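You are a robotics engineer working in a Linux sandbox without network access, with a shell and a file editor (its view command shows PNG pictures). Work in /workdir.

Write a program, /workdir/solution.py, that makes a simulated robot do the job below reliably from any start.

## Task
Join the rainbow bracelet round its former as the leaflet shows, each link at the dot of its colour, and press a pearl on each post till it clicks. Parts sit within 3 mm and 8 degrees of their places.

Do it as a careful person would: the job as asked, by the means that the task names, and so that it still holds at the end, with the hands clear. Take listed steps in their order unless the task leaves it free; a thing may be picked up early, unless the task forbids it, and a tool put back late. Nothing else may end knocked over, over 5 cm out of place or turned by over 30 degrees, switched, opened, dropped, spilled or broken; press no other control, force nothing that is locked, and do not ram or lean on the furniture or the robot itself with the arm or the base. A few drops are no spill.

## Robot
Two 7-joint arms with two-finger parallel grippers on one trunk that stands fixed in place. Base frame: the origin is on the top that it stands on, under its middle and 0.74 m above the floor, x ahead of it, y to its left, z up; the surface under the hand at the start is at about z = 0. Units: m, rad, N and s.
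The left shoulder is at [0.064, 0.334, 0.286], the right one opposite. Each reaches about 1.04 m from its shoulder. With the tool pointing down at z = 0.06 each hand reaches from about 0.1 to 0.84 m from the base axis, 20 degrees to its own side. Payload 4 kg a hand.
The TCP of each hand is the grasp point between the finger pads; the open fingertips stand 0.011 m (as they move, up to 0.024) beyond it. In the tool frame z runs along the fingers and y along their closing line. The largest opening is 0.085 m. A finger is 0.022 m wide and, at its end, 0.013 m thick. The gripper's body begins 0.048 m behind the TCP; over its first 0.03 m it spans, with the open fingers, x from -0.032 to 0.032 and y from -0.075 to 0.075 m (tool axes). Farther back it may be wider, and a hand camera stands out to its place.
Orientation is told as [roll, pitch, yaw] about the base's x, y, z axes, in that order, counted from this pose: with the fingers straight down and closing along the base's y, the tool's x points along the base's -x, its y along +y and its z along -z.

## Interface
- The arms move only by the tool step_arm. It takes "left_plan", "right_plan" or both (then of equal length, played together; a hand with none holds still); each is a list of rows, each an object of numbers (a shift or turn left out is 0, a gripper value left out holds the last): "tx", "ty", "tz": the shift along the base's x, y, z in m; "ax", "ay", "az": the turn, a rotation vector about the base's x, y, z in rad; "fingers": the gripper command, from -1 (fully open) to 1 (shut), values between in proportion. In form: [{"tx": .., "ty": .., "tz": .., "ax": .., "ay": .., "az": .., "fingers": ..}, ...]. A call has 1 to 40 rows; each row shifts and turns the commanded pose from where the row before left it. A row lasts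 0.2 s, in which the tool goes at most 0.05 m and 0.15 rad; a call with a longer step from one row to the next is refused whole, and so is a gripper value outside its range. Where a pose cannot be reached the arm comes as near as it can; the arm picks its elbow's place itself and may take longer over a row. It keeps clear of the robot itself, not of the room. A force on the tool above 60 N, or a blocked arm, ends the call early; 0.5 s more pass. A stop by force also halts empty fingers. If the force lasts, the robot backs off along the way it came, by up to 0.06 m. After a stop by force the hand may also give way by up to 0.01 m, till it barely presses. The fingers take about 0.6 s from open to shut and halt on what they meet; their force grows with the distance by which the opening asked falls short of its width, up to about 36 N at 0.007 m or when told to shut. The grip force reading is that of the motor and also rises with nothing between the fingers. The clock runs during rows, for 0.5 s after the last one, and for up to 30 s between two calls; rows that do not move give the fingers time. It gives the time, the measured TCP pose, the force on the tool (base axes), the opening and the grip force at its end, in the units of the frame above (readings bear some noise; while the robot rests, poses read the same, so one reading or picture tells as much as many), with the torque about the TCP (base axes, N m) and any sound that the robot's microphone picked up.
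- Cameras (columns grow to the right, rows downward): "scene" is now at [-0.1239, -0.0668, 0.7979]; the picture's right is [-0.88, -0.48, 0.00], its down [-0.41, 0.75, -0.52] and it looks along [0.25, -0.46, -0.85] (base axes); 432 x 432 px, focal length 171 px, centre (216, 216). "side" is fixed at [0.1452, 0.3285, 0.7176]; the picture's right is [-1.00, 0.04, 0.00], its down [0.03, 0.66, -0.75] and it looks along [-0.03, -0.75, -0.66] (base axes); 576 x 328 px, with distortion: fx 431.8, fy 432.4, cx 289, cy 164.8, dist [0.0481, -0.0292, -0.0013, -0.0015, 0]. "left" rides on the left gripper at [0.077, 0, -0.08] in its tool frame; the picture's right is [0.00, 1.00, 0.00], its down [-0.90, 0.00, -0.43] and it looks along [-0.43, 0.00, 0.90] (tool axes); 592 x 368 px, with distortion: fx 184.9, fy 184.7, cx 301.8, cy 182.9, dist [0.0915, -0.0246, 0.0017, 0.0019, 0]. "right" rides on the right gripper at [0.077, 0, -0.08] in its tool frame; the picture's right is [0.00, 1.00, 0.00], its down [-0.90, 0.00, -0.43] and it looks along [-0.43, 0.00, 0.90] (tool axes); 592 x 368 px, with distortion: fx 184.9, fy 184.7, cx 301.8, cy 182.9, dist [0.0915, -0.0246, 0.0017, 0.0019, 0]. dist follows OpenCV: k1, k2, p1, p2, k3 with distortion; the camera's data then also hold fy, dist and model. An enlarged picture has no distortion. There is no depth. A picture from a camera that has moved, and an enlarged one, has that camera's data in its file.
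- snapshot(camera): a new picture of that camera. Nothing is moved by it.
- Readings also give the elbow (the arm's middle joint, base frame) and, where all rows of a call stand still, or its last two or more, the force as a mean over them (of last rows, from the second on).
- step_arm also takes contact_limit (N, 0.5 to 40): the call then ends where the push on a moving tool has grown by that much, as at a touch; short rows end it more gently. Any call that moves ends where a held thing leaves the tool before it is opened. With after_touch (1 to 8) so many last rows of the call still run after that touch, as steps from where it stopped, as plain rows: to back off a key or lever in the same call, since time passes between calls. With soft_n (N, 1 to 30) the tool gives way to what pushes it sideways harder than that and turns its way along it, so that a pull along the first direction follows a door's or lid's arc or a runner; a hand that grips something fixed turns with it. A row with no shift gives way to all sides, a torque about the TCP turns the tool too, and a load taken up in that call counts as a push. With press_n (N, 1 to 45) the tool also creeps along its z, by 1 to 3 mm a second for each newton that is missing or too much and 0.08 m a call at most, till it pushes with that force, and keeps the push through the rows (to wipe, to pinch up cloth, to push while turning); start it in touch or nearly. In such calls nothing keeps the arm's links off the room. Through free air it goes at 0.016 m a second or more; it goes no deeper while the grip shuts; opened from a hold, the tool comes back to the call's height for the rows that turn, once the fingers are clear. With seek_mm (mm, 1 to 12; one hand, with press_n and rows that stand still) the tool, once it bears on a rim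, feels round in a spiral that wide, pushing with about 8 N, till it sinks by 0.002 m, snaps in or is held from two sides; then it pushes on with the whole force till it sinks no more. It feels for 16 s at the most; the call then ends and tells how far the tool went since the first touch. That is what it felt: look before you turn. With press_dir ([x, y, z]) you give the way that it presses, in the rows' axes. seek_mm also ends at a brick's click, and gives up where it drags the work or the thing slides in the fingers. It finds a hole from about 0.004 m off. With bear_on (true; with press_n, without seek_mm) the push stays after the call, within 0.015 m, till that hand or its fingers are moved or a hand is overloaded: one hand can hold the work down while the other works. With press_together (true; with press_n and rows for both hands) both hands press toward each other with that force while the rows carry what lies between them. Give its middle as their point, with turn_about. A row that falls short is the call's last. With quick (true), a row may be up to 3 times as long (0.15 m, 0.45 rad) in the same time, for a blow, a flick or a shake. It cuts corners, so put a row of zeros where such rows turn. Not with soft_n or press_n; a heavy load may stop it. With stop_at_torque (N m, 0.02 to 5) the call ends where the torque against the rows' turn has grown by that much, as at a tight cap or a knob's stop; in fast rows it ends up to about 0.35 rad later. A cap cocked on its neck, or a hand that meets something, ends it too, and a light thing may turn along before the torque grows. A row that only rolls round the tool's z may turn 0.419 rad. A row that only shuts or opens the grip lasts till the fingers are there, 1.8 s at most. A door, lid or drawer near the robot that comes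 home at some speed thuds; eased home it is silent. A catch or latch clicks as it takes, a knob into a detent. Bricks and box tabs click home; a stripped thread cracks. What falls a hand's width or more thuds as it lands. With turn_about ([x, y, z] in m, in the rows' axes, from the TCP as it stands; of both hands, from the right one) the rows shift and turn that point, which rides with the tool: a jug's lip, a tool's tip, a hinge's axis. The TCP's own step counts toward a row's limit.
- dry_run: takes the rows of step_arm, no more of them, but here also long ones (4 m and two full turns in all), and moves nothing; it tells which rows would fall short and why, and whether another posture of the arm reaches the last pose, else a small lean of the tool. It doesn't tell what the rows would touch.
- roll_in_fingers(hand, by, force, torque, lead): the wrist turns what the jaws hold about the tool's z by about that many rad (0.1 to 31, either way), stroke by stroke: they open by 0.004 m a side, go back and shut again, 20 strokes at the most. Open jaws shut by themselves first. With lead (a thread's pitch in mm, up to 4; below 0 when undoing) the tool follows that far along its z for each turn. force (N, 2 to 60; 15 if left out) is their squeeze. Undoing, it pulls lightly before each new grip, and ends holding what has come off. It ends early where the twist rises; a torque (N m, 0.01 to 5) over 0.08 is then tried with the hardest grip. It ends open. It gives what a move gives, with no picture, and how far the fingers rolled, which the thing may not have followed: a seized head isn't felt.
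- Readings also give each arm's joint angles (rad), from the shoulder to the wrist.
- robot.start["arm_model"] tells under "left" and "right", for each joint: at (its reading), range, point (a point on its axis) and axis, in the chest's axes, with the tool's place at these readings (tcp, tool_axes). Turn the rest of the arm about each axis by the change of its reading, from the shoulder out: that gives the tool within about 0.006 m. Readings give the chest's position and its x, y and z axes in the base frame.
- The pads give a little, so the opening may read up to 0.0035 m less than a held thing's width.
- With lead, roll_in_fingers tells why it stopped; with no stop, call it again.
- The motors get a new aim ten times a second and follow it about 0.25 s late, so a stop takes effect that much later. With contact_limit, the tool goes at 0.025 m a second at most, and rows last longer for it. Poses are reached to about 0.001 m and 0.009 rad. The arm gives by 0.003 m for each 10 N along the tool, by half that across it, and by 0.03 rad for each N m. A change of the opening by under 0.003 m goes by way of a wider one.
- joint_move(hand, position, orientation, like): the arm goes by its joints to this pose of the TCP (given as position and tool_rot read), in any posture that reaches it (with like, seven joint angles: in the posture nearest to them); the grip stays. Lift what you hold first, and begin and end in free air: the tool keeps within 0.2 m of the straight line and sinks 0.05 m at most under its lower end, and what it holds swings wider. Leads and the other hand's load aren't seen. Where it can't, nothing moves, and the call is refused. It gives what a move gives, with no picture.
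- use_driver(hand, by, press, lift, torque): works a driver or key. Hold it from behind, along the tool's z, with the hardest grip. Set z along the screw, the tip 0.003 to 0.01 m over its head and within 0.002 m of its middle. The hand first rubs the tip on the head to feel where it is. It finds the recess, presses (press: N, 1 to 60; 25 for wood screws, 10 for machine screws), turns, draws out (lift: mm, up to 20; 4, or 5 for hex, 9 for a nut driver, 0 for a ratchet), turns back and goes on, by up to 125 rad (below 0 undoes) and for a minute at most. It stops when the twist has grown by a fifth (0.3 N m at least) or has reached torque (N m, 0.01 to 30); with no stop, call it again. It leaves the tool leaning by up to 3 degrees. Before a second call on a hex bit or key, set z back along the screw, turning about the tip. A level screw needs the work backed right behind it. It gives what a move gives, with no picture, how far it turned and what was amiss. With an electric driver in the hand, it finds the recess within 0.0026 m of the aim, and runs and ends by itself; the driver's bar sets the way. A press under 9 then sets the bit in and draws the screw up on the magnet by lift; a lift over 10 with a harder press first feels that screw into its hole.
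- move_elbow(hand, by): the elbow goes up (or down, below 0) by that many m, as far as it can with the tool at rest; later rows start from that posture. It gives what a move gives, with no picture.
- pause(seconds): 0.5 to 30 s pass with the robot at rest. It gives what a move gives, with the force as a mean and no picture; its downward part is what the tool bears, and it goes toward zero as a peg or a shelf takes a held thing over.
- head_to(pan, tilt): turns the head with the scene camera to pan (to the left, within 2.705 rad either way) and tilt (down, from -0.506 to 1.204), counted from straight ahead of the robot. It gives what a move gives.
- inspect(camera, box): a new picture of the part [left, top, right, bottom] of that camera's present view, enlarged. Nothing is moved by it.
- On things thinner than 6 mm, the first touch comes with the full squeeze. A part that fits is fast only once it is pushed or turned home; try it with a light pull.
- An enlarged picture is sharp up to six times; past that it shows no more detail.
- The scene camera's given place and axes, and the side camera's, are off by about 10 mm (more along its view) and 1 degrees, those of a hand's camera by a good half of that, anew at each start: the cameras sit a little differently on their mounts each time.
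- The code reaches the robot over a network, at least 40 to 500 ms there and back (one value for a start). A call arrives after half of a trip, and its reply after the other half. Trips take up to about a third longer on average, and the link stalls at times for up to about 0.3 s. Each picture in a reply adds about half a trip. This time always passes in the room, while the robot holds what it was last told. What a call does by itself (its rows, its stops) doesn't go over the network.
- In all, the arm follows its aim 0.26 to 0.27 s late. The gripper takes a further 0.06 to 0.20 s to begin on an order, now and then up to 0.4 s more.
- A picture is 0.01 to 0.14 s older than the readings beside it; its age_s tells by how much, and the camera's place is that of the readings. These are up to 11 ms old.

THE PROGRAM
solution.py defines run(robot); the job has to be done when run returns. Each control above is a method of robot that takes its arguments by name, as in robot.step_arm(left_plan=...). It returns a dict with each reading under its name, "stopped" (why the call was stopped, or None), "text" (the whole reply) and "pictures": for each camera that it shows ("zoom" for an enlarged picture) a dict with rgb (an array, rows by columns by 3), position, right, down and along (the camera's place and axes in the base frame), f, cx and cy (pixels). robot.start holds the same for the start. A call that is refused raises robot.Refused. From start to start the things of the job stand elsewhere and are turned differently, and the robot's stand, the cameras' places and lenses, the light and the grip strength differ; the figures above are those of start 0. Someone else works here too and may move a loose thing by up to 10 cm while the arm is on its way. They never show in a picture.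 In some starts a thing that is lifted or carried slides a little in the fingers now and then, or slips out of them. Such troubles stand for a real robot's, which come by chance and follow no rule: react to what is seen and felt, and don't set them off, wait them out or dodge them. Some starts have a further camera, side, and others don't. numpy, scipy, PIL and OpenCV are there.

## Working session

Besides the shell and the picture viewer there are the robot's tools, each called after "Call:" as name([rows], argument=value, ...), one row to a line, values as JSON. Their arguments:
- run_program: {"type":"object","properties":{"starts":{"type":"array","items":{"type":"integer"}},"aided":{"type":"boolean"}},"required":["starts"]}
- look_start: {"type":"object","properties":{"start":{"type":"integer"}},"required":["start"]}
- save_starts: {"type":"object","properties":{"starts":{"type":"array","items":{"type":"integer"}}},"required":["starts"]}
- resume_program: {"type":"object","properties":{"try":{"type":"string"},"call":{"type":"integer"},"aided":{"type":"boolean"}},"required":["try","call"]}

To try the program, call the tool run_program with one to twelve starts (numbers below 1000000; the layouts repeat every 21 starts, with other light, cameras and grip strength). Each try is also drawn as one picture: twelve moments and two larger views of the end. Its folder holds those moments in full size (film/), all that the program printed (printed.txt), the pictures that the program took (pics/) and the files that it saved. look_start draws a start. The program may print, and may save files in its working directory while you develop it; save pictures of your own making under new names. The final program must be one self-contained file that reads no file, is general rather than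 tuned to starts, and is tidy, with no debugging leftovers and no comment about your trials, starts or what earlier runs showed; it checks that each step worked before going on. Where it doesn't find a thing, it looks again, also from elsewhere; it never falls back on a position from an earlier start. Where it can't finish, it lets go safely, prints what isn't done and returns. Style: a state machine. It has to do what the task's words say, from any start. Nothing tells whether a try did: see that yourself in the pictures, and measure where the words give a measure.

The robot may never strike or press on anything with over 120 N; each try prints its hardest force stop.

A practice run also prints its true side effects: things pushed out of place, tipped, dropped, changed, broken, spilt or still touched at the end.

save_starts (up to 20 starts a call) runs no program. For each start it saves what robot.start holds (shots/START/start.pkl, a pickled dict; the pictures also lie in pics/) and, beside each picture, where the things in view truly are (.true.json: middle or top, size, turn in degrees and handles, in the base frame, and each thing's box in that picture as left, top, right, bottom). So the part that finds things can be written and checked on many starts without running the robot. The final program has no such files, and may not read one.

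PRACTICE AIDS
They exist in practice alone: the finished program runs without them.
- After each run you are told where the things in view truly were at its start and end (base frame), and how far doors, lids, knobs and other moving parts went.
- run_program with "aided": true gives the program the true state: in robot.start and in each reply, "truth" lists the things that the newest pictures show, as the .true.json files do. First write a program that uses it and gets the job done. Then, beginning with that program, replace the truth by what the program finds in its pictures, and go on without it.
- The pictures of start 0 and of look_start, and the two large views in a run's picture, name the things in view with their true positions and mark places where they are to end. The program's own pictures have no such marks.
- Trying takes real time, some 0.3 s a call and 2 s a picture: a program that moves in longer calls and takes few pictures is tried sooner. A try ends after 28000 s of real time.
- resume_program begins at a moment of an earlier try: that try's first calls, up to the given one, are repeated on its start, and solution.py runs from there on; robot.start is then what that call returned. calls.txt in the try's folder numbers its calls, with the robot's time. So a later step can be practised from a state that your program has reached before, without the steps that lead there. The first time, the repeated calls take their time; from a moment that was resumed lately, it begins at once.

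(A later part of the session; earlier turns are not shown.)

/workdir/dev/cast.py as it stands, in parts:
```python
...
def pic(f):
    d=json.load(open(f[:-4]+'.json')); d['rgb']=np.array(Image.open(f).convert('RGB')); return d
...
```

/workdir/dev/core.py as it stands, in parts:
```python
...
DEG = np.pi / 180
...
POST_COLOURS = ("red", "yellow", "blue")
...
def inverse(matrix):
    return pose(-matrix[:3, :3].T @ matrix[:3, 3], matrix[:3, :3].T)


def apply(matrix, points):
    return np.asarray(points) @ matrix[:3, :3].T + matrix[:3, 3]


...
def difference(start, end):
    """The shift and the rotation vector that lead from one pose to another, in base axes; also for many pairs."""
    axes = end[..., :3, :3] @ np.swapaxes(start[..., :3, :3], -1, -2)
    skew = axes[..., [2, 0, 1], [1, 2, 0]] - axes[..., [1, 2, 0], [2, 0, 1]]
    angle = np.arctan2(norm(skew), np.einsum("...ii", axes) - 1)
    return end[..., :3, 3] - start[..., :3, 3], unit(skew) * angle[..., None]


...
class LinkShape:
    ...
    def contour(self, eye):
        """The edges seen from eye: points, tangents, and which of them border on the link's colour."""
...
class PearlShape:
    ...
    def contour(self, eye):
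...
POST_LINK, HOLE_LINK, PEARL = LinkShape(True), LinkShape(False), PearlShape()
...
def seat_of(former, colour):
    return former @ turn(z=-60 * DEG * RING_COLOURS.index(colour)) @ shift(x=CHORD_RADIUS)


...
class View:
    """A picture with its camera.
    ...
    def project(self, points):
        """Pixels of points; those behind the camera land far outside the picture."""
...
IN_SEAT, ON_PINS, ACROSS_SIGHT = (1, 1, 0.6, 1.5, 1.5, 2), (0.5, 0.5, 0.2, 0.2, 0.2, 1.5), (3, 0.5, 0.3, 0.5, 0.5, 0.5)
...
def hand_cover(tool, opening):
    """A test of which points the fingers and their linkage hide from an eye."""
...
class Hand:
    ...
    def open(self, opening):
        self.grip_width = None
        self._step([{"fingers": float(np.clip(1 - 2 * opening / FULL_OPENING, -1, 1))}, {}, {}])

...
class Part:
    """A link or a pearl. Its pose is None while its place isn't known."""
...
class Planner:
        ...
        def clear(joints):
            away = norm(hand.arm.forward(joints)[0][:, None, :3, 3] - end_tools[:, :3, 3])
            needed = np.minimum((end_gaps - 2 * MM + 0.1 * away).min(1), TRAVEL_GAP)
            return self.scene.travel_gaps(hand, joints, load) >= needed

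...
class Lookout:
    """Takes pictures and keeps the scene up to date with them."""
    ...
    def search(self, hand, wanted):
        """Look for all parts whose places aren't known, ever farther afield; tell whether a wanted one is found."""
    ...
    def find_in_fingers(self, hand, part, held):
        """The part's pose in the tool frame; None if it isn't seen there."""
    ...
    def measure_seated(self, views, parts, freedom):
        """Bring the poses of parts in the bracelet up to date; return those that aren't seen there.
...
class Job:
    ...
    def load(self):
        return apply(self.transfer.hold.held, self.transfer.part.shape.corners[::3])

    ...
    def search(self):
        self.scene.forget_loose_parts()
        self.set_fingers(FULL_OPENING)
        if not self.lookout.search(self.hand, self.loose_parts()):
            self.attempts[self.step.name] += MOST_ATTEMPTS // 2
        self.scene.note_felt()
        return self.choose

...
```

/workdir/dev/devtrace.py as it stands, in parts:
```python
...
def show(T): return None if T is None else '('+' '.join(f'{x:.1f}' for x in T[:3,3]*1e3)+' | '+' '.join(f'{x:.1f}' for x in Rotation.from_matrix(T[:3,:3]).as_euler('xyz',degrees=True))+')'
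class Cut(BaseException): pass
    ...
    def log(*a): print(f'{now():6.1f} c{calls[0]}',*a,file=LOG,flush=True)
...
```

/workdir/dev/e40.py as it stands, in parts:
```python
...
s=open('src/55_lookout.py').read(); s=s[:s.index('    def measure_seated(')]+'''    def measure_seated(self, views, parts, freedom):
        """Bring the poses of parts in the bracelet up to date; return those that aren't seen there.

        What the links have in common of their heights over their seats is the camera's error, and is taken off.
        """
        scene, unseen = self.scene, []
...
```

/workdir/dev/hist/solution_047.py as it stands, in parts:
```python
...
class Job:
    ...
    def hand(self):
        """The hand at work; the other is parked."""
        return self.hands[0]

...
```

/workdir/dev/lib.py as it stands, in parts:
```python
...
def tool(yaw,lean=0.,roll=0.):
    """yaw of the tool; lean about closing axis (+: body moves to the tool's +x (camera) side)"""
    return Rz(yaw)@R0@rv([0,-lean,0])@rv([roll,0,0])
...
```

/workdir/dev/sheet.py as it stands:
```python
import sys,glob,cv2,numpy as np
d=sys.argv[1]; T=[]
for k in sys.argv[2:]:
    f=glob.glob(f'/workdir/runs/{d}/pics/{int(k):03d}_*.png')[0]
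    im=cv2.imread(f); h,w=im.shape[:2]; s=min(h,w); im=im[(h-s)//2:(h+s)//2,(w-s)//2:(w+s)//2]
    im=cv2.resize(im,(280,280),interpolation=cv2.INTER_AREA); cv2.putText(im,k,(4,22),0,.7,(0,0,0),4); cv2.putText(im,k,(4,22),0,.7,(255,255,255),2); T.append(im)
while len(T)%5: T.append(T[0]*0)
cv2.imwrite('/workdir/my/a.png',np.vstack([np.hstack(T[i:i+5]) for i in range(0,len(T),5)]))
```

View /workdir/my/a.png

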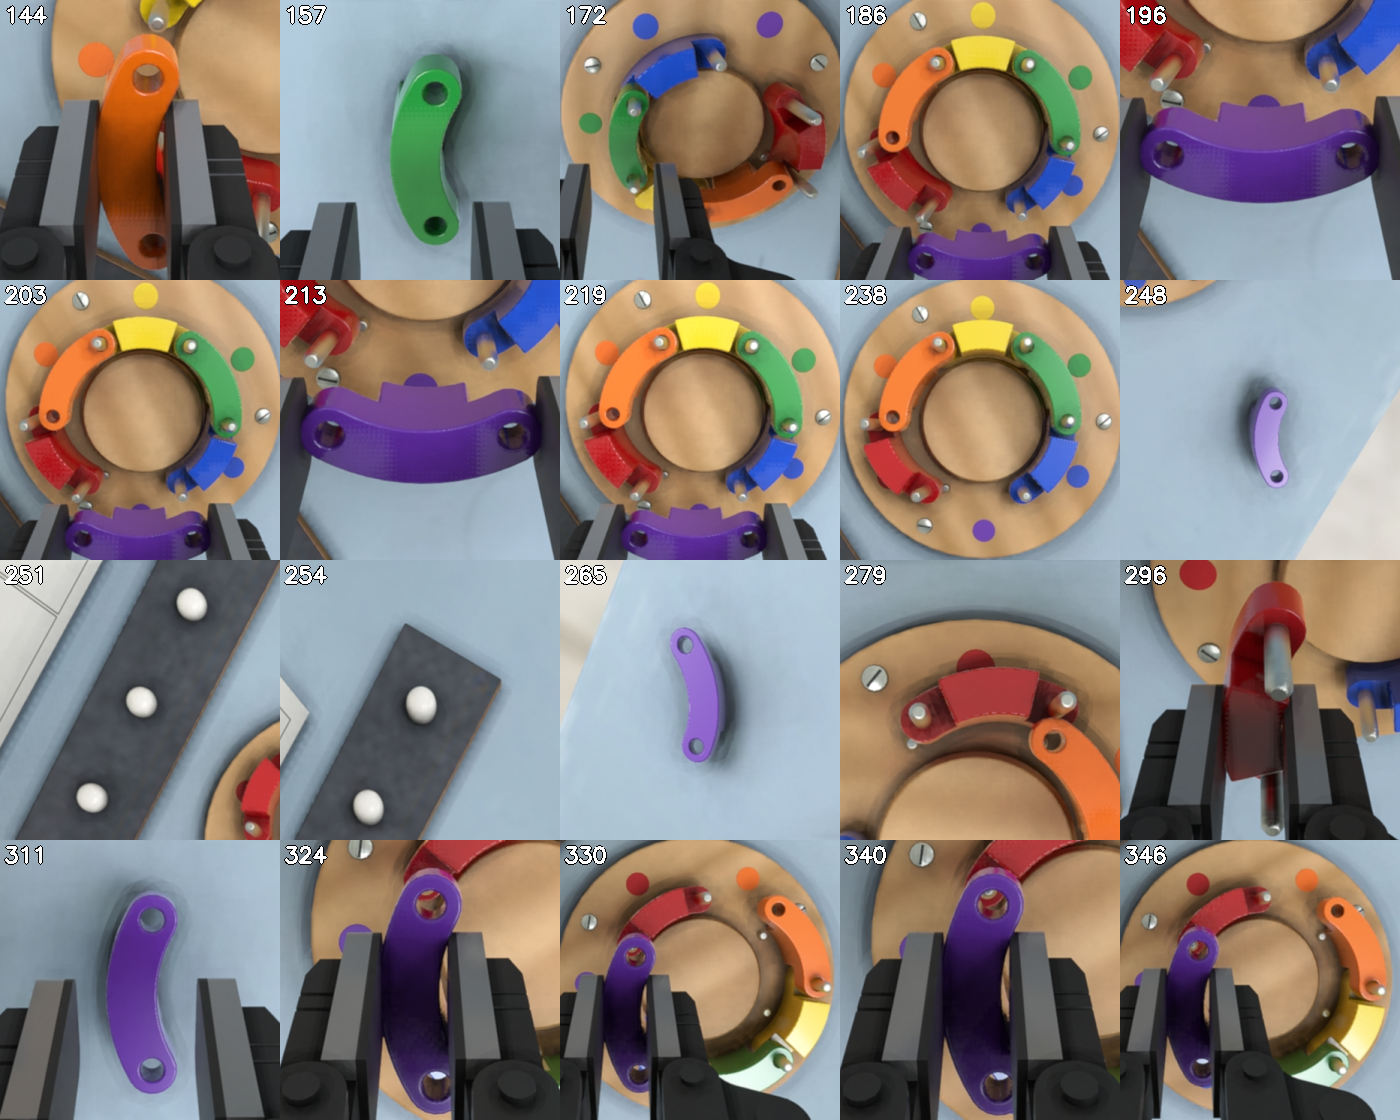

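```bash
cd /workdir; sed -n '/^class View/,/^def blobs/p' dev/src/20_vision.py | grep -v '^\s*$' | head -75; sed -n '/^# How far from the model/,/^# ------/p' dev/src/20_vision.py; sed -n '/def seat(/,/def /p;/def on_posts/,/^    def [a-z_]*(self, [a-z]*, [a-z]*=/p' dev/src/40_scene.py | head -40
```

```text
class View:
    """A picture with its camera.
    The mount (shift, rotation vector) corrects the camera's told pose; the cast (a tint) is taken out of its colours.
    """
    def __init__(self, picture, mount=np.zeros(6), cast=np.zeros(2)):
        self.raw = np.ascontiguousarray(picture["rgb"])
        self.height, self.width = self.raw.shape[:2]
        left, _, right = np.linalg.svd(np.array([picture["right"], picture["down"], picture["along"]]).T)
        self.told = pose(picture["position"], left @ right)
        self.focal = np.array([picture["f"], picture.get("fy") or picture["f"]])
        self.centre = np.array([picture["cx"], picture["cy"]]) - 0.5
        self.distortion = np.zeros(5) if picture.get("dist") is None else np.array(picture["dist"], float)
        self.tool = None
        self.screens = []  # Tests of which points the hand and its load hide.
        self.remount(mount)
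        self.recolour(cast)
    def remount(self, mount):
        self.camera = self.told @ pose(mount[:3], rotation(mount[3:]))
        self.eye = self.camera[:3, 3]
    def recolour(self, cast):
        logs = np.array([cast[0], 0.0, cast[1]])
        self.rgb = np.minimum(self.raw * np.exp(logs.mean() - logs) + 0.5, 255).astype(np.uint8)
        self.cast, self._hsv, self._gradients = cast, None, None
    def balance(self, points, tint):
        """Correct the colours so that the surface on which most of these points lie has that tint."""
        pixels = self.project(points)
        pixels = pixels[self.contains(pixels) & ((points - self.eye) @ self.camera[:3, 2] > 0)]
        if len(pixels) >= 20:
            tints = tint_of(View.sample(cv2.GaussianBlur(self.raw.astype(np.float32), (0, 0), 0.8), pixels) + 1)
            alike = norm(tints[:, None] - tints) < 0.06
            self.recolour(np.median(tints[alike[alike.sum(1).argmax()]], 0) - tint)
    def project(self, points):
        """Pixels of points; those behind the camera land far outside the picture."""
        local = (np.asarray(points) - self.eye) @ self.camera[:3, :3]
        ahead = local[..., 2] > 0.3 * norm(local)
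        depth = np.where(ahead, local[..., 2], 1.0)
        x, y = local[..., 0] / depth, local[..., 1] / depth
        if self.distortion.any():
            k1, k2, p1, p2, k3 = self.distortion
            r2 = x * x + y * y
            ahead = ahead & (r2 < 4.0)
            gain = 1 + r2 * (k1 + r2 * (k2 + r2 * k3))
            x, y = x * gain + 2 * p1 * x * y + p2 * (r2 + 2 * x * x), y * gain + p1 * (r2 + 2 * y * y) + 2 * p2 * x * y
        return np.where(ahead[..., None], np.stack([x, y], -1) * self.focal + self.centre, -1e4)
    def rays(self, pixels):
        flat = (np.asarray(pixels, float).reshape(-1, 1, 2) - self.centre) / self.focal
        flat = cv2.undistortPoints(flat, np.eye(3), self.distortion).reshape(np.shape(pixels))
        return unit(np.concatenate([flat, np.ones_like(flat[..., :1])], -1)) @ self.camera[:3, :3].T
    def on_plane(self, pixels, z):
        rays = self.rays(pixels)
        return self.eye + rays * ((z - self.eye[2]) / np.minimum(rays[..., 2], -0.02))[..., None]
    def off_sight(self, points, target):
        """How far points are from the line of sight to a target."""
        return norm(np.cross(points - self.eye, unit(target - self.eye)))
    def pixels_per_metre(self, point):
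        return self.focal[0] / max((point - self.eye) @ self.camera[:3, 2], 0.02)
    def box_round(self, point, span):
        """The part of the picture round a point that shows about span metres from top to bottom."""
        size = np.array([self.width, self.height])
        half = size / 2 * np.clip(span * self.pixels_per_metre(point) / self.height, 1 / 6, 1)
        centre = np.clip(self.project(point), half, size - half)
        return np.round(np.r_[centre - half, centre + half]).astype(int).tolist()
    def contains(self, pixels, border=2):
        return ((pixels >= border) & (pixels < np.array([self.width, self.height]) - 1 - border)).all(-1)
    @staticmethod
    def sample(image, pixels):
        pixels = np.asarray(pixels, np.float32)
        if pixels.ndim == 2:
            return View.sample(image, pixels[None])[0]
        return cv2.remap(image, pixels[..., 0], pixels[..., 1], cv2.INTER_LINEAR)
    @property
    def hsv(self):
        if self._hsv is None:
            smooth = cv2.GaussianBlur(self.rgb.astype(np.float32) / 255, (0, 0), 0.6)
            self._hsv = cv2.cvtColor(smooth, cv2.COLOR_RGB2HSV)
# How far from the model's edges (mm) the picture's edges are sought, round by round.
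WIDEST_SEARCH = (2.5, 1.5, 1.0, 0.7, 0.5, 0.35, 0.25, 0.18, 0.18)
WIDE_SEARCH, NARROW_SEARCH = WIDEST_SEARCH[1:], WIDEST_SEARCH[4:]
# How far a part may be from a first guess: three shifts in mm and three turns in degrees.
ON_LEVEL_GROUND, AT_KNOWN_TILT, ANYHOW = (3, 3, 0.3, 0.4, 0.4, 10), (3, 3, 3, 0.5, 0.5, 15), (4, 4, 4, 15, 15, 15)
IN_SEAT, ON_PINS, ACROSS_SIGHT = (1, 1, 0.6, 1.5, 1.5, 2), (0.5, 0.5, 0.2, 0.2, 0.2, 1.5), (3, 0.5, 0.3, 0.5, 0.5, 0.5)
IN_FINGERS, TWISTED, SLID = (0.6, 0.3, 0.6, 1, 1.5, 1), (1.5, 0.5, 1.5, 6, 1.5, 6), (2, 0.5, 2, 4, 8, 4)
# The least scores of fits. Of a link: in the bracelet, looked at closely, seen in passing, and beyond doubt.
SEATED_FIT, CLOSE_FIT, LINK_FIT, SURE_FIT = 0.33, 0.45, 0.55, 0.62
# Of a pearl: in the bracelet, looked at closely, and standing beyond doubt.
SEATED_PEARL_FIT, PEARL_FIT, STANDING_FIT = 0.6, 0.7, 0.85


def best_fit(fits):
    return max(fits, key=lambda fit: fit.score, default=Fit(None, 0.0))


def fit_shape(views, kind, start, freedom, spreads=WIDE_SEARCH, others=(), axes=np.eye(3)):
    """Fit a part's edges to the pictures.

    freedom: how far the part may be from start, as three shifts (mm) and three turns (degrees) along
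    the axes. others: parts that may stand before it. The score is the share of the part's edges that
    are seen where the fitted pose puts them; a pearl also has to be white.
    """
    shape, current = shape_of(kind), start.copy()
    stiffness = np.diag(1 / (np.array(freedom) * np.repeat([MM, DEG], 3))) @ np.kron(np.eye(2), axes.T)
    nearby = [None if kind == "pearl"
              else cv2.dilate(view.mask(kind, pale=True), np.ones((7, 7), np.uint8)).astype(np.float32)
              for view in views]
    score = 0.0
    for spread in spreads:
        outlines = []
        for view in views:
            points, tangents, coloured = shape.contour(apply(inverse(current), view.eye))
            keep = np.ones(len(points), bool)
            for hides in view.screens + [other.hides for other in others]:
                keep &= ~hides(apply(current, points), view.eye)
            outlines.append((points[keep], tangents[keep], coloured[keep]))
        for _ in range(2):
            middle = apply(current, shape.middle)
            drift = np.r_[middle - apply(start, shape.middle), difference(start, current)[1]]
            rows, wanted, found, sought = [stiffness], [-stiffness @ drift], 0.0, 0
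            for view, near, (points, tangents, coloured) in zip(views, nearby, outlines):
                if len(points) < 6:
                    continue
                points = apply(current, points)
                width = max(spread * MM * view.pixels_per_metre(middle), 0.9)
                allowed = None if near is None else (
                    lambda places: np.where(coloured[:, None], 0.15 + 0.85 * View.sample(near, places), 1.0))
                pixels, normals, offsets, weights, usable = match_edges(
                    view, points, tangents @ current[:3, :3].T, width, allowed)
                slope = np.stack([((view.project(points + 0.1 * MM * axis) - pixels) * normals).sum(1)
                                  for axis in np.eye(3)], 1) / (0.1 * MM)
                scale = np.sqrt(weights) / (1.5 * width)
                rows.append(np.hstack([slope, np.cross(points - middle, slope)]) * scale[:, None])
                wanted.append(offsets * scale)
                found, sought = found + weights.sum() / 0.8, sought + usable.sum()
            step = np.linalg.lstsq(np.vstack(rows), np.concatenate(wanted), rcond=None)[0]
            current = shift(*(middle + step[:3])) @ turn(*step[3:]) @ shift(*-middle) @ current
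            score = found / max(sought, 20)
    if shape is PEARL:
        inner = [view.project(apply(current, 0.7 * points + 0.3 * shape.middle))
                 for view, (points, _, _) in zip(views, outlines)]
        white = [View.sample(view.hsv[..., 1], pixels) < 0.35 for view, pixels in zip(views, inner) if len(pixels)]
        score *= min(np.concatenate(white).mean() / 0.6, 1) if white else 0
    return Fit(current, score)


def silhouette(view, pieces, part_pose):
    image = np.zeros((view.height, view.width), np.uint8)
    pixels = np.round(view.project(apply(part_pose, np.concatenate(pieces))) * 4).astype(np.int32)
    for corners in np.split(pixels, np.cumsum([len(piece) for piece in pieces])[:-1]):
        cv2.fillConvexPoly(image, cv2.convexHull(corners), 1, shift=2)
    return image


def blobs(mask, least=3):
    """Connected patches of a mask: centre, area and the patch's own mask."""
    count, labels, stats, centres = cv2.connectedComponentsWithStats(mask)
    return [(centres[k], stats[k, cv2.CC_STAT_AREA], labels == k) for k in range(1, count)
            if stats[k, cv2.CC_STAT_AREA] >= least]


def plane_area(view, pixel, z):
    """The area of the level plane z that one pixel covers."""
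    a, b, c = view.on_plane(pixel + np.array([[0, 0], [1, 0], [0, 1]]), z)
    return norm(np.cross(b - a, c - a))


# ---------------------------------------------------------------- the former
    def seat(self, part):
        """Where a part of the bracelet ought to sit."""
        if part.shape is PEARL:
            return min(pearl_seats(self.former), key=lambda seat: norm(seat[:3, 3] - part.middle))
        return seat_of(self.former, part.kind)

    def post_near(self, point):
    def on_posts(self, kind, seat):
        """The seat of a part that goes over posts, moved to where these posts stand."""
        if kind in POST_COLOURS:
            return seat
        holes = apply(seat, np.zeros((1, 3)) if kind == "pearl" else HOLE_LINK.joints)
        tips = np.array([self.post_near(hole) for hole in holes])
        yaw = 0.0 if kind == "pearl" else bearing(tips[1] - tips[0]) - bearing(holes[1] - holes[0])
        return pose((*tips.mean(0)[:2], seat[2, 3]), rotation(yaw * UP) @ seat[:3, :3])

    def free_spots(self, part):
        """A few places on the bare table, well apart, where a part can be put down and picked up again."""
        spots = self.bare_table[self.tall_distance(self.bare_table + 0.03 * UP) > 0.05]
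        for other in self.known_parts:
            if other is not part:
                spots = spots[norm(spots - other.middle) > 0.07]
        roomy = np.minimum(self.tall_distance(spots + 0.15 * UP), 0.12)
        chosen = []
        for spot in spots[np.argsort(0.2 * norm(spots - self.centre) + 0.2 * norm(spots - part.middle) - roomy)]:
            if all(norm(spot - other) > 0.06 for other in chosen):
                chosen.append(spot)
        return chosen[:7]

    def robot_distance(self, points, mover=None):
```

```bash
cd /workdir; python3 dev/sheet.py 049_start349784 107 122 128 134 139 145 151 165 166 172
```

```text
(no output)
```

View /workdir/my/a.png

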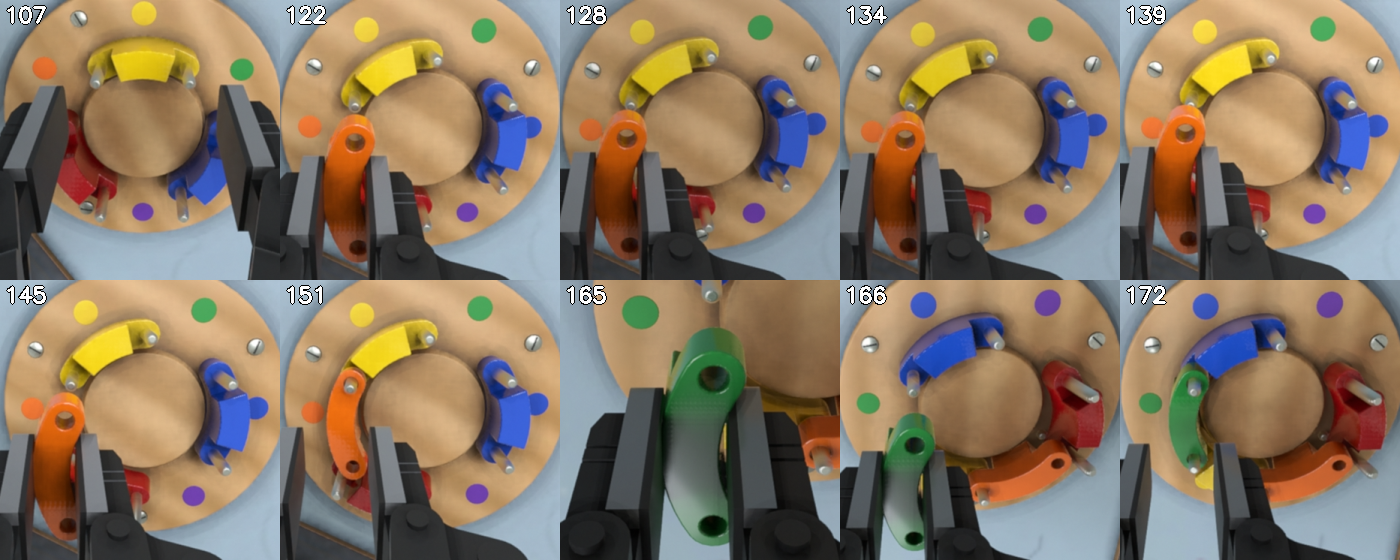

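```bash
cd /workdir; cat > solution.py <<'E'
import sys; sys.path.insert(0,'/workdir/dev')
import devtrace
def hook(s,n,log):
    T=[t for t in s.hand.readings.get('truth') or [] if 'link' in t['name'] and abs(t['centre'][0]-.43)<.07 and abs(t['centre'][1]-.05)<.07]
    if n in('align','set_down','release','inspect','choose'): log('   truth',[(t['name'][:2],t['centre'],t.get('turn'),t.get('tilt')) for t in T])
def run(robot): devtrace.run(robot,hook=hook,limit=250)
E
head -c 900 runs/049_start349784/pics/122_zoom.json; sed -n 60,117p runs/049_start349784/calls.txt | awk '{printf "%s:%s:%s ",$1,$2,substr($4,1,4)}'
```

```text
{"position": [0.4633, 0.1092, 0.1857], "right": [0.5088, -0.8609, -0.0027], "down": [-0.829, -0.4908, 0.2679], "along": [-0.232, -0.1341, -0.9634], "f": 531.0, "cx": 209.5, "cy": 139.4, "age_s": 0.027}60:104.6:join 61:105.8:paus 62:106.1:insp 63:113.2:step 64:114.8:step 65:117.1:step 66:118.4:paus 67:118.7:insp 68:121.2:step 69:124.3:join 70:127.1:join 71:128.4:paus 72:128.7:insp 73:131.9:step 74:133.8:step 75:136.2:step 76:139.5:join 77:143.2:join 78:146.6:join 79:147.9:paus 80:148.1:insp 81:153.8:step 82:155.8:step 83:158.2:step 84:159.5:paus 85:159.8:insp 86:162.3:step 87:164.1:join 88:166.1:join 89:167.4:paus 90:167.6:insp 91:171.0:step 92:172.8:step 93:175.2:step 94:177.6:join 95:181.0:join 96:182.3:paus 97:182.6:insp 98:183.1:insp 99:188.0:step 100:190.6:step 101:191.9:paus 102:192.1:insp 103:192.7:insp 104:197.6:step 105:200.2:step 106:201.4:paus 107:201.7:insp 108:202.2:insp 109:206.5:step 110:208.9:step 111:210.2:paus 112:210.5:insp 113:211.0:insp 114:214.9:step 115:217.1:step 116:218.4:paus 117:218.7:insp 
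```

Call:
run_program(starts=[349784], aided=true)

```text
start 349784: the program ran to its end; ended at 250 s after 129 calls; force stops 0; side effects: lb purple is still touched; picture: runs/050_start349784/film.png
truly, at the start (base frame, m): bracelet link middle [0.457, 0.209, 0.011], turned 178.0 degrees; bracelet link middle [0.315, -0.125, 0.015], turned -179.0 degrees; bracelet link middle [0.401, -0.165, 0.011], turned 24.0 degrees; bracelet link middle [0.406, 0.191, 0.015], turned -137.0 degrees; bracelet link middle [0.423, 0.285, 0.011], turned -145.0 degrees; pearl cap middle [0.317, -0.039, 0.011], turned 91.0 degrees; pearl cap middle [0.316, 0.011, 0.011], turned 91.0 degrees; pearl cap middle [0.315, 0.061, 0.011], turned 91.0 degrees; pearl cap middle [0.314, 0.111, 0.011], turned 91.0 degrees; pearl cap middle [0.313, 0.161, 0.011], turned 91.0 degrees; pearl cap middle [0.312, 0.211, 0.011], turned 91.0 degrees; rainbow bracelet leaflet middle [0.169, -0.023, 0.133], turned 89.0 degrees; starter link middle [0.396, 0.05, 0.027], turned -180.0 degrees; felt pearl pad middle [0.315, 0.086, 0.003], turned 91.0 degrees
truly, at the end (base frame, m): bracelet link middle [0.414, 0.079, 0.023], turned 120.0 degrees; bracelet link middle [0.447, 0.079, 0.027], turned 60.0 degrees; bracelet link middle [0.463, 0.049, 0.023], turned -1.0 degrees; bracelet link middle [0.446, 0.021, 0.027], turned -61.0 degrees; bracelet link middle [0.413, 0.021, 0.069], turned -121.0 degrees; pearl cap middle [0.317, -0.039, 0.011], turned 91.0 degrees; pearl cap middle [0.316, 0.011, 0.011], turned 91.0 degrees; pearl cap middle [0.315, 0.061, 0.011], turned 91.0 degrees; pearl cap middle [0.314, 0.111, 0.011], turned 91.0 degrees; pearl cap middle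 [0.313, 0.161, 0.011], turned 91.0 degrees; pearl cap middle [0.312, 0.211, 0.011], turned 91.0 degrees; starter link middle [0.397, 0.05, 0.027], turned 180.0 degrees; felt pearl pad middle [0.315, 0.086, 0.003], turned 91.0 degrees; rainbow bracelet leaflet middle [0.169, -0.023, 0.133], turned 89.0 degrees; sealed paste pot middle [0.0, 0.55, 0.042], turned 90.0 degrees; masking tape roll middle [-0.02, 0.45, 0.012], turned 90.0 degrees
CUT at limit
```

```bash
cd /workdir; sed -n '/APPROACH r orange/,$p' runs/050_start349784/log.txt | cut -c1-260 | head -60; grep -n "calibrated" runs/050_start349784/log.txt; sed -n '/def post_near/,/def on_posts/p' dev/src/40_scene.py
```

```text
 153.2 c82 APPROACH r orange link
 161.3 c87   again (458.6 208.7 0.4 | -0.2 -0.4 178.4) was (457.6 209.9 0.4 | -0.1 0.0 178.7) v26 [0.87]
 161.3 c87 PICK r orange link
 164.9 c88   feel 4.0 reached True off [0.1 0.2 0.3] [ 0.2 -0.2 -0. ] F [ 0.1  0.9 -0.6] open 22.2
 166.5 c89   gripped 14.1
 168.9 c90 CARRY r orange link
 174.6 c92 ALIGN r orange link
 174.6 c92    truth [('br', [0.412, 0.079, 0.068], None, 1), ('br', [0.447, 0.079, 0.027], None, 0), ('br', [0.447, 0.021, 0.027], None, 0), ('st', [0.396, 0.05, 0.027], None, 0)]
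 175.9 c94   in fingers moved [-1.4  0.6  0.6] [-0.7 -0.7 -3.2] open 14.1 v27 [0.78 0.79 0.79]
 175.9 c95   ring re 0.7/-0.0 ye 0.2/0.1 bl 0.2/-0.1 [25, 28] 0.64 0.81 0.68 0.3s
 175.9 c95 SET_DOWN r orange link
 175.9 c95    truth [('br', [0.412, 0.079, 0.068], None, 1), ('br', [0.447, 0.079, 0.027], None, 0), ('br', [0.447, 0.021, 0.027], None, 0), ('st', [0.396, 0.05, 0.027], None, 0)]
 182.3 c96   feel 4.0 reached False off [0.3 0.1 3.8] [-0.1  0.   0. ] F [0.2 0.7 0.4] open 14.1
 182.3 c96 RELEASE r orange link
 182.3 c96    truth [('br', [0.414, 0.079, 0.023], None, 0), ('br', [0.447, 0.079, 0.027], None, 0), ('br', [0.447, 0.021, 0.027], None, 0), ('st', [0.397, 0.05, 0.027], None, 0)]
 186.5 c98 INSPECT r orange link
 186.5 c98    truth [('br', [0.414, 0.079, 0.023], None, 0), ('br', [0.447, 0.079, 0.027], None, 0), ('br', [0.447, 0.021, 0.027], None, 0), ('st', [0.397, 0.05, 0.027], None, 0)]
 187.7 c100   ring re 0.5/-0.0 or 0.9/0.3 ye 0.5/0.1 bl 0.2/-0.5 [29] 0.63 0.84 0.80 0.73 0.2s
 187.7 c100 CHOOSE r orange link
 187.7 c100    truth [('br', [0.414, 0.079, 0.023], None, 0), ('br', [0.447, 0.079, 0.027], None, 0), ('br', [0.447, 0.021, 0.027], None, 0), ('st', [0.397, 0.05, 0.027], None, 0)]
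 187.7 c100   plan right seat w14 tilt 0 lean 0 drop 0 cost 0.76 0.4s
 187.7 c100 APPROACH r green link
 197.1 c105   again (397.5 -165.1 0.3 | 0.2 -0.4 23.7) was (398.7 -165.6 0.4 | 0.3 -0.0 23.6) v30 [0.86]
 197.1 c105 PICK r green link
 201.0 c106   feel 4.0 reached True off [ 0.1  0.2 -0.8] [-0.2  0.2 -0.1] F [ 1.   0.1 -0.1] open 22.5
 202.8 c107   gripped 13.9
 205.4 c108 CARRY r green link
 210.2 c110 ALIGN r green link
 210.2 c110    truth [('br', [0.414, 0.079, 0.023], None, 0), ('br', [0.447, 0.079, 0.027], None, 0), ('br', [0.464, 0.05, 0.07], None, 1), ('br', [0.447, 0.021, 0.027], None, 0), ('st', [0.397, 0.05, 0.027], None, 0)]
 211.5 c112   in fingers moved [-0.7  0.5 -0.2] [-0.6 -0.6  0.1] open 13.9 v31 [0.71 0.71 0.71 0.72 0.44 0.52 0.71 0.38]
 211.5 c113   ring re 0.5/0.1 ye 0.6/0.0 bl 0.3/-0.0 [29, 32] 0.62 0.69 0.70 0.3s
 211.5 c113 SET_DOWN r green link
 211.5 c113    truth [('br', [0.414, 0.079, 0.023], None, 0), ('br', [0.447, 0.079, 0.027], None, 0), ('br', [0.464, 0.049, 0.07], None, 1), ('br', [0.447, 0.021, 0.027], None, 0), ('st', [0.397, 0.05, 0.027], None, 0)]
 219.1 c114   feel 4.0 reached False off [-0.4  0.2  3.1] [ 0.3  0.2 -0. ] F [0.2 0.6 0.5] open 13.9
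 219.1 c114 RELEASE r green link
 219.1 c114    truth [('br', [0.414, 0.079, 0.023], None, 0), ('br', [0.447, 0.079, 0.027], None, 0), ('br', [0.464, 0.049, 0.023], None, 1), ('br', [0.447, 0.021, 0.027], None, 0), ('st', [0.397, 0.05, 0.027], None, 0)]
 223.3 c116 INSPECT r green link
 223.3 c116    truth [('br', [0.414, 0.079, 0.023], None, 0), ('br', [0.447, 0.079, 0.027], None, 0), ('br', [0.463, 0.049, 0.023], None, 0), ('br', [0.446, 0.021, 0.027], None, 0), ('st', [0.397, 0.05, 0.027], None, 0)]
 224.5 c118   ring re 0.1/-0.2 or 1.8/0.0 ye 0.3/0.4 gr 0.7/-0.5 bl 0.3/0.1 [33] 0.65 0.73 0.56 0.72 0.71 0.2s
 224.5 c118 CHOOSE r green link
 224.5 c118    truth [('br', [0.414, 0.079, 0.023], None, 0), ('br', [0.447, 0.079, 0.027], None, 0), ('br', [0.463, 0.049, 0.023], None, 0), ('br', [0.446, 0.021, 0.027], None, 0), ('st', [0.397, 0.05, 0.027], None, 0)]
 224.5 c118   plan right seat w48 tilt 0 lean -10 drop 12 cost 0.97 0.3s
 224.5 c118 APPROACH r purple link
 236.1 c123   again (424.5 286.0 0.3 | -0.1 -0.2 -145.0) was (423.3 287.5 0.3 | 0.3 -0.1 -145.3) v34 [0.81]
 236.1 c123 PICK r purple link
 239.8 c124   feel 4.0 reached True off [-0.  -0.  -0.5] [-0.2 -0.2  0.2] F [ 1.   0.3 -0.3] open 55.6
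 241.3 c125   gripped 47.9
 243.7 c126 CARRY r purple link
 248.8 c128 ALIGN r purple link
 248.8 c128    truth [('br', [0.414, 0.079, 0.023], None, 0), ('br', [0.447, 0.079, 0.027], None, 0), ('br', [0.463, 0.049, 0.023], None, 0), ('br', [0.446, 0.021, 0.027], None, 0), ('br', [0.413, 0.02, 0.069], None, 1), ('st', [0.397, 0.05, 0.027], None, 0)]
 250.1 c130 END
5:  51.6 c28   calibrated [ 2.8  0.5 -5.5  1.3  6.1  1.2] (429.2 50.0 12.9 | 0.0 0.0 -179.8) 0.31
    def post_near(self, point):
        """The tip of the seated post that is nearest to a point."""
        tips = np.vstack([apply(link.pose, POST_LINK.joints + POST_HEIGHT * UP)
                          for link in self.links.values() if link.seated and link.shape is POST_LINK])
        return tips[norm((tips - point)[:, :2]).argmin()]

    def on_posts(self, kind, seat):
```

```bash
cd /workdir/dev; cat > t77.py <<'E'
import cast,sys,glob,pickle
from core import *
import core,devtrace
np.set_printoptions(precision=1,suppress=True,linewidth=190)
d='/workdir/runs/049_start349784/pics/'
m,F,_,_=pickle.load(open('t76.pkl','rb')); D=pickle.load(open('/workdir/runs/050_start349784/data.pkl','rb'))
V=D['views'][27]; cot=inverse(V['tool'])@V['told']
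st=[s for s in D['states'] if s['name']=='align' and s['step'][0]=='orange link'][0]; held0=st['transfer']['held']
print('held0',devtrace.show(held0))
def view(k,opening):
    v=View(cast.pic(d+f'{k:03d}_zoom.png'),m,np.array([-.07,.13])); v.tool=v.told@inverse(cot); v.screens.append(hand_cover(v.tool,opening)); return v
class H:
    def __init__(s,v): s.v=v; s.pose=v.tool
    def look(s,*a): return s.v
class Sc:
    pass
sc=Sc(); links={c:Part(c,seat_of(F,c)) for c in POST_COLOURS}
for p in links.values(): p.seated=True
sc.known_parts=list(links.values()); sc.seat=lambda p: seat_of(F,p.kind)
L=Lookout(None,sc,None); fs=core.fit_shape; S=[]
def rec(*a,**k): r=fs(*a,**k); S.append(round(r.score,2)); return r
core.fit_shape=rec
if __name__=='__main__':
  held=held0; part=Part('orange',None); before=[view(107,.056)]; out=[]
  for a,b in((121,122),(127,128),(133,134),(138,139),(144,145)):
    v=view(a,.0141); S.clear(); h=L.find_in_fingers(H(v),part,held)
    print(a,'moved',(apply(h,part.shape.middle)-apply(held0,part.shape.middle))*1e3,difference(held0,h)[1]/DEG,S,'tool',devtrace.show(v.tool)); held=h
    holes=apply(v.tool@h,HOLE_LINK.joints); want=apply(seat_of(F,'orange'),HOLE_LINK.joints); print('    holes-seat',((holes-want)*1e3).tolist().__repr__() and np.round((holes-want)*1e3,1).tolist())
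    w=view(b,.0141); w.screens.append(Part('orange',v.tool@h).hides); S.clear()
    un=L.measure_seated(before+[w],list(links.values()),ON_PINS); before=[]
    print('   ',[(c,np.round((apply(p.pose,POST_LINK.joints)-apply(seat_of(F,c),POST_LINK.joints))[:,:2]*1e3,1).tolist()) for c,p in links.items()],S,[p.kind for p in un])
    out.append((v,v.tool@h,w,{c:p.pose for c,p in links.items()}))
  T=[]
  for v,P,w,ls in out[:4]:
    im=cv2.resize(v.rgb,None,fx=2,fy=2,interpolation=cv2.INTER_CUBIC)
    for sh,Q in [(HOLE_LINK,P)]+[(POST_LINK,q) for q in ls.values()]:
        pts=sh.contour(apply(inverse(Q),v.eye))[0]
        for p in (v.project(apply(Q,pts))+.5)*2-.5: cv2.circle(im,tuple(np.round(p).astype(int).tolist()),1,(0,255,255),-1)
    h,wd=im.shape[:2]; T.append(im[:,wd//2-230:wd//2+230])
  print([t.shape for t in T]); cv2.imwrite('/workdir/my/a.png',np.hstack(T[:3])[:,:,::-1])
E
python3 t77.py
```

```text
held0 (-3.5 3.6 34.4 | -170.1 0.0 -90.0)
121 moved [-1.8  0.9  2. ] [-2.6 -1.9 -2.2] [np.float64(0.75), np.float64(0.77), np.float64(0.77)] tool (409.7 77.8 93.4 | -179.8 -10.0 30.6)
    holes-seat [[-1.1, -2.5, 43.3], [-0.4, -3.6, 44.4]]
    [('red', [[0.3, -0.4], [-0.2, -0.4]]), ('yellow', [[0.1, -0.7], [0.1, -0.8]]), ('blue', [[0.0, -0.1], [-0.1, 0.1]])] [np.float64(0.53), np.float64(0.81), np.float64(0.64)] []
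127 moved [-2.   1.   2.2] [-3.6 -2.3 -2.4] [np.float64(0.78), np.float64(0.77), np.float64(0.77)] tool (411.3 78.7 96.6 | -176.9 -11.8 27.2)
    holes-seat [[0.9, -0.6, 46.7], [0.7, -0.2, 46.9]]
    [('red', [[0.0, 0.2], [-0.2, 0.2]]), ('yellow', [[0.6, -0.3], [0.6, -0.4]]), ('blue', [[0.1, 0.1], [0.1, 0.2]])] [np.float64(0.64), np.float64(0.81), np.float64(0.71)] []
133 moved [-2.   1.1  2.2] [-3.8 -2.3 -2.4] [np.float64(0.77), np.float64(0.77), np.float64(0.77)] tool (410.7 78.7 96.8 | -176.2 -12.1 26.6)
    holes-seat [[0.4, -0.4, 46.9], [0.1, 0.3, 46.9]]
    [('red', [[-0.1, -0.1], [-2.2, -0.1]]), ('yellow', [[0.2, -0.2], [0.2, -0.2]]), ('blue', [[-0.1, -0.2], [-0.2, -0.0]])] [np.float64(0.6), np.float64(0.82), np.float64(0.72)] []
138 moved [-2.   1.1  2.3] [-3.8 -2.3 -2.4] [np.float64(0.78), np.float64(0.78), np.float64(0.78)] tool (412.6 78.8 96.0 | -175.5 -12.0 27.5)
    holes-seat [[1.9, 0.5, 46.0], [1.8, 0.6, 46.0]]
    [('red', [[-0.1, -0.2], [-2.1, -0.2]]), ('yellow', [[0.1, 0.0], [0.0, -0.1]]), ('blue', [[-0.1, 0.1], [-0.2, 0.2]])] [np.float64(0.46), np.float64(0.79), np.float64(0.72)] []
144 moved [-2.   1.1  2.1] [-3.9 -2.2 -2.5] [np.float64(0.78), np.float64(0.78), np.float64(0.78)] tool (409.5 77.2 95.6 | -175.5 -12.1 27.9)
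    holes-seat [[-1.2, -1.0, 45.7], [-1.1, -1.2, 45.7]]
    [('red', [[0.1, 1.2], [-0.5, 1.2]]), ('yellow', [[0.2, -0.2], [0.1, -0.2]]), ('blue', [[-0.0, -0.2], [-0.1, -0.1]])] [np.float64(0.42), np.float64(0.81), np.float64(0.71)] []
[(746, 460, 3), (746, 460, 3), (746, 460, 3), (746, 460, 3)]
```

View /workdir/my/a.png

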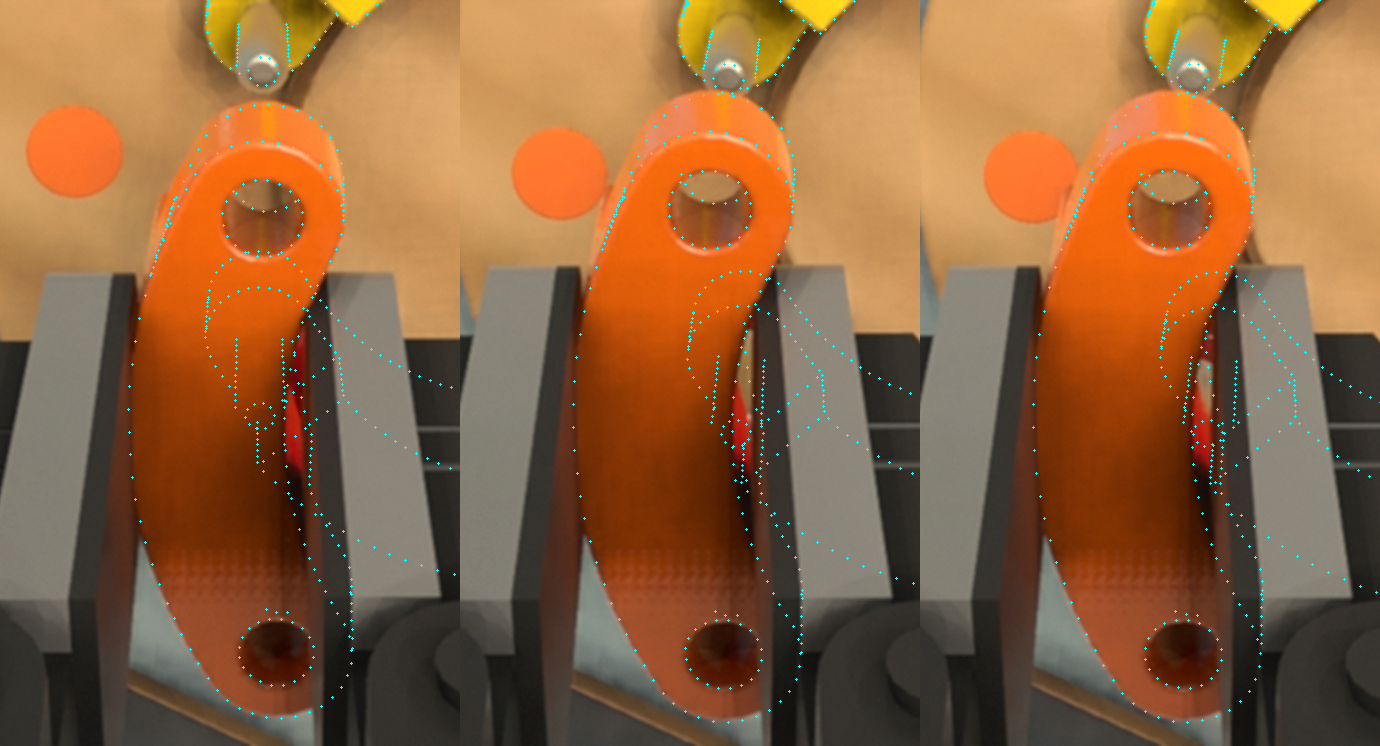

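```bash
cd /workdir/dev; cat > t78.py <<'E'
import glob,re,numpy as np
np.set_printoptions(precision=1,suppress=True,linewidth=170)
R=[]
for f in sorted(glob.glob('/workdir/runs/0[2-5]*_start*/log.txt')):
    if int(f.split('/')[-2][:3])<29: continue
    L=open(f).read().splitlines(); tr=0
    for i,l in enumerate(L):
        if ' PICK ' in l: tr=0
        m=re.search(r'ALIGN (\w) (orange|green|purple)',l)
        if not m: continue
        blk=L[i+1:i+12]; a=[x for x in blk if 'in fingers moved' in x]; st=[x.split()[2] for x in blk if len(x.split())>2 and x.split()[2].isupper()]
        if not a or st[:1]!=['SET_DOWN'] or not any(' ring ' in x for x in blk[:3]) or len(st)<2: continue
        v=[float(x) for x in re.findall(r'-?\d+\.\d*',a[0].split('moved')[1].split(' v')[0])]
        sc=[float(x) for x in a[0].split('[')[-1].strip(']').split()]
        R.append((f.split('/')[-2],m[2],tr,v,sc,st[1]=='RELEASE',int(re.search(r' v(\d+)',a[0])[1]))); tr+=1
import pickle; pickle.dump(R,open('t78.pkl','wb'))
A=[r for r in R if r[2]==0 and r[3][6]<20]
print(len(R),'across first tries',len(A),'fail',sum(not r[5] for r in A),'; ends first',sum(r[2]==0 and r[3][6]>20 for r in R),'fail',sum(r[2]==0 and r[3][6]>20 and not r[5] for r in R))
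X=np.array([r[3] for r in A]); print('pcts',np.percentile(X,[2,16,50,84,98],axis=0)); print('twisted chosen',np.mean([r[4][2]>r[4][0]+.005 for r in A]))
for r in A:
    if not r[5] or abs(r[3][3])>1.8 or abs(r[3][2])>1.5: print(r[0],r[1],np.array(r[3]),r[4][:3],r[5])
E
python3 t78.py; sed -n '/^Grip = /,/^def pearl_shape\|^PEARL/p' src/10_base.py | grep -n "Grip(" | cut -c1-170
```

```text
247 across first tries 79 fail 10 ; ends first 127 fail 6
pcts [[-2.6 -0.5 -2.1 -2.6 -4.  -2.9 13.4]
 [-0.9 -0.2 -1.2 -1.2 -0.9 -1.6 13.8]
 [-0.1  0.4  0.  -0.1 -0.2  0.1 14.1]
 [ 0.5  0.6  0.7  1.3  0.7  1.9 14.4]
 [ 1.4  1.   2.5  4.7  2.5  3.6 14.6]]
twisted chosen 0.5189873417721519
030_start48 orange [ 0.2 -0.1 -0.2  0.4  0.   0.2 14.1] [0.83, 0.83, 0.83] False
030_start49 purple [-1.   0.5  0.6 -1.1 -1.3 -1.1 14.5] [0.81, 0.83, 0.82] False
031_start51 purple [ 0.3  0.7 -0.3 -2.7  0.3 -0.4 14. ] [0.83, 0.89, 0.89] True
033_start75 green [ 0.1 -0.5 -0.8  3.2  0.7  3.6 13.4] [0.73, 0.77, 0.76] True
033_start75 purple [-0.4  0.5 -1.4 -2.5  0.5  0.7 14.2] [0.87, 0.9, 0.9] True
033_start83 green [ 1.  -0.5 -1.   2.2  0.2  2.2 13.5] [0.72, 0.74, 0.75] True
034_start104 green [-0.9 -0.5 -0.8  5.  -0.4  1.4 14. ] [0.68, 0.72, 0.72] True
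034_start117 green [-0.2 -0.3 -1.2  4.4 -0.8  1.9 14.3] [0.73, 0.75, 0.75] True
034_start125 green [ 0.9 -0.9 -1.4  2.8  0.6  0.9 13.9] [0.76, 0.78, 0.78] True
034_start125 purple [ 1.5  0.4 -1.6  1.6  0.1  3.6 14. ] [0.74, 0.77, 0.76] True
034_start71 orange [-2.6  0.6  0.9 -2.5 -3.  -2.7 14.1] [0.77, 0.78, 0.78] False
034_start96 green [ 0.2  0.4 -2.2  2.3 -0.3  2.  14. ] [0.77, 0.78, 0.78] True
034_start96 purple [ 1.6  1.5 -1.2 -2.5  0.5 -1.  13.7] [0.86, 0.89, 0.89] True
035_start59 orange [-2.2  0.8  3.8 -2.1 -4.  -0.  14.6] [0.74, 0.76, 0.76] True
035_start65 orange [-1.7  0.5  2.3 -0.  -1.3 -1.1 14.2] [0.78, 0.76, 0.78] False
036_start69 purple [-0.8 -0.   0.4 -2.1 -0.9  1.1 14.1] [0.79, 0.8, 0.8] True
037_start138 green [-0.3 -0.5  0.3  8.2 -1.5  3.4 13.8] [0.66, 0.89, 0.87] True
037_start138 purple [ 0.   0.1 -0.1 -0.2  0.   0.  13.9] [0.86, 0.86, 0.86] False
037_start78 purple [ 0.6  0.5  1.2  3.   2.9  2.9 13.7] [0.61, 0.86, 0.86] False
038_start146 green [ 0.3 -0.2 -1.1  4.5  1.6  3.  13.8] [0.57, 0.75, 0.75] True
038_start159 green [ 0.  -0.5 -2.5  3.   1.   1.7 14.3] [0.48, 0.76, 0.76] True
038_start159 purple [ 0.3  0.2 -2.  -0.8  1.   0.9 14.1] [0.84, 0.86, 0.85] True
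038_start80 orange [-2.7  0.9  2.4 -1.6 -4.  -0.8 14.5] [0.78, 0.76, 0.79] False
038_start81 purple [-0.2  1.   2.3  0.6  4.7  0.8 14.2] [0.69, 0.7, 0.69] False
040_start94 orange [-2.3  1.1  2.4 -3.4 -2.1 -2.7 14.1] [0.76, 0.75, 0.78] False
040_start98 orange [-2.   0.7  2.6 -1.6 -3.7 -0.5 14.4] [0.76, 0.77, 0.76] True
040_start99 orange [-2.7  0.6  1.9 -0.8 -2.5 -2.7 14.4] [0.78, 0.8, 0.81] True
041_start107 purple [-0.   0.5 -1.7 -2.3 -0.7 -0.4 13.9] [0.86, 0.88, 0.88] True
046_start500001 green [-0.5 -0.4 -1.7  4.5  0.7  2.5 14. ] [0.53, 0.76, 0.76] True
046_start500001 purple [ 0.2  0.7 -0.3 -2.3  0.  -2.3 13.7] [0.84, 0.86, 0.85] False
23:        across = Grip([1, 0, 0], [3.6 * MM, 0, LINK_HEIGHT], 14.4 * MM, 8.5 * MM, 0.5 * has_posts,
25:        by_posts = Grip([0, 1, 0], [0, 0, 21 * MM], RING_RADIUS + 2 * POST_RADIUS, 13 * MM, 0.0, SHIFTED,
27:        by_low_ends = Grip([0, 1, 0], [0, 0, 7 * MM], length, None, 0.0, SHIFTED)
28:        by_high_ends = Grip([0, 1, 0], [0, 0, 17 * MM], length, 10.5 * MM, 0.0, SHIFTED)
29:        by_faces = Grip([0, 0, 1], [RING_RADIUS - CHORD_RADIUS, 0, LINK_HEIGHT / 2], LINK_HEIGHT, None, 0.0, SHIFTED)
113:    grips = [Grip([0, 1, 0], [0, 0, 6 * MM], 2 * PEARL_RADIUS, 1.8 * MM, 0.0, ((0, 0), (0, 1.2), (2, 0), (-2, 0)),
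```

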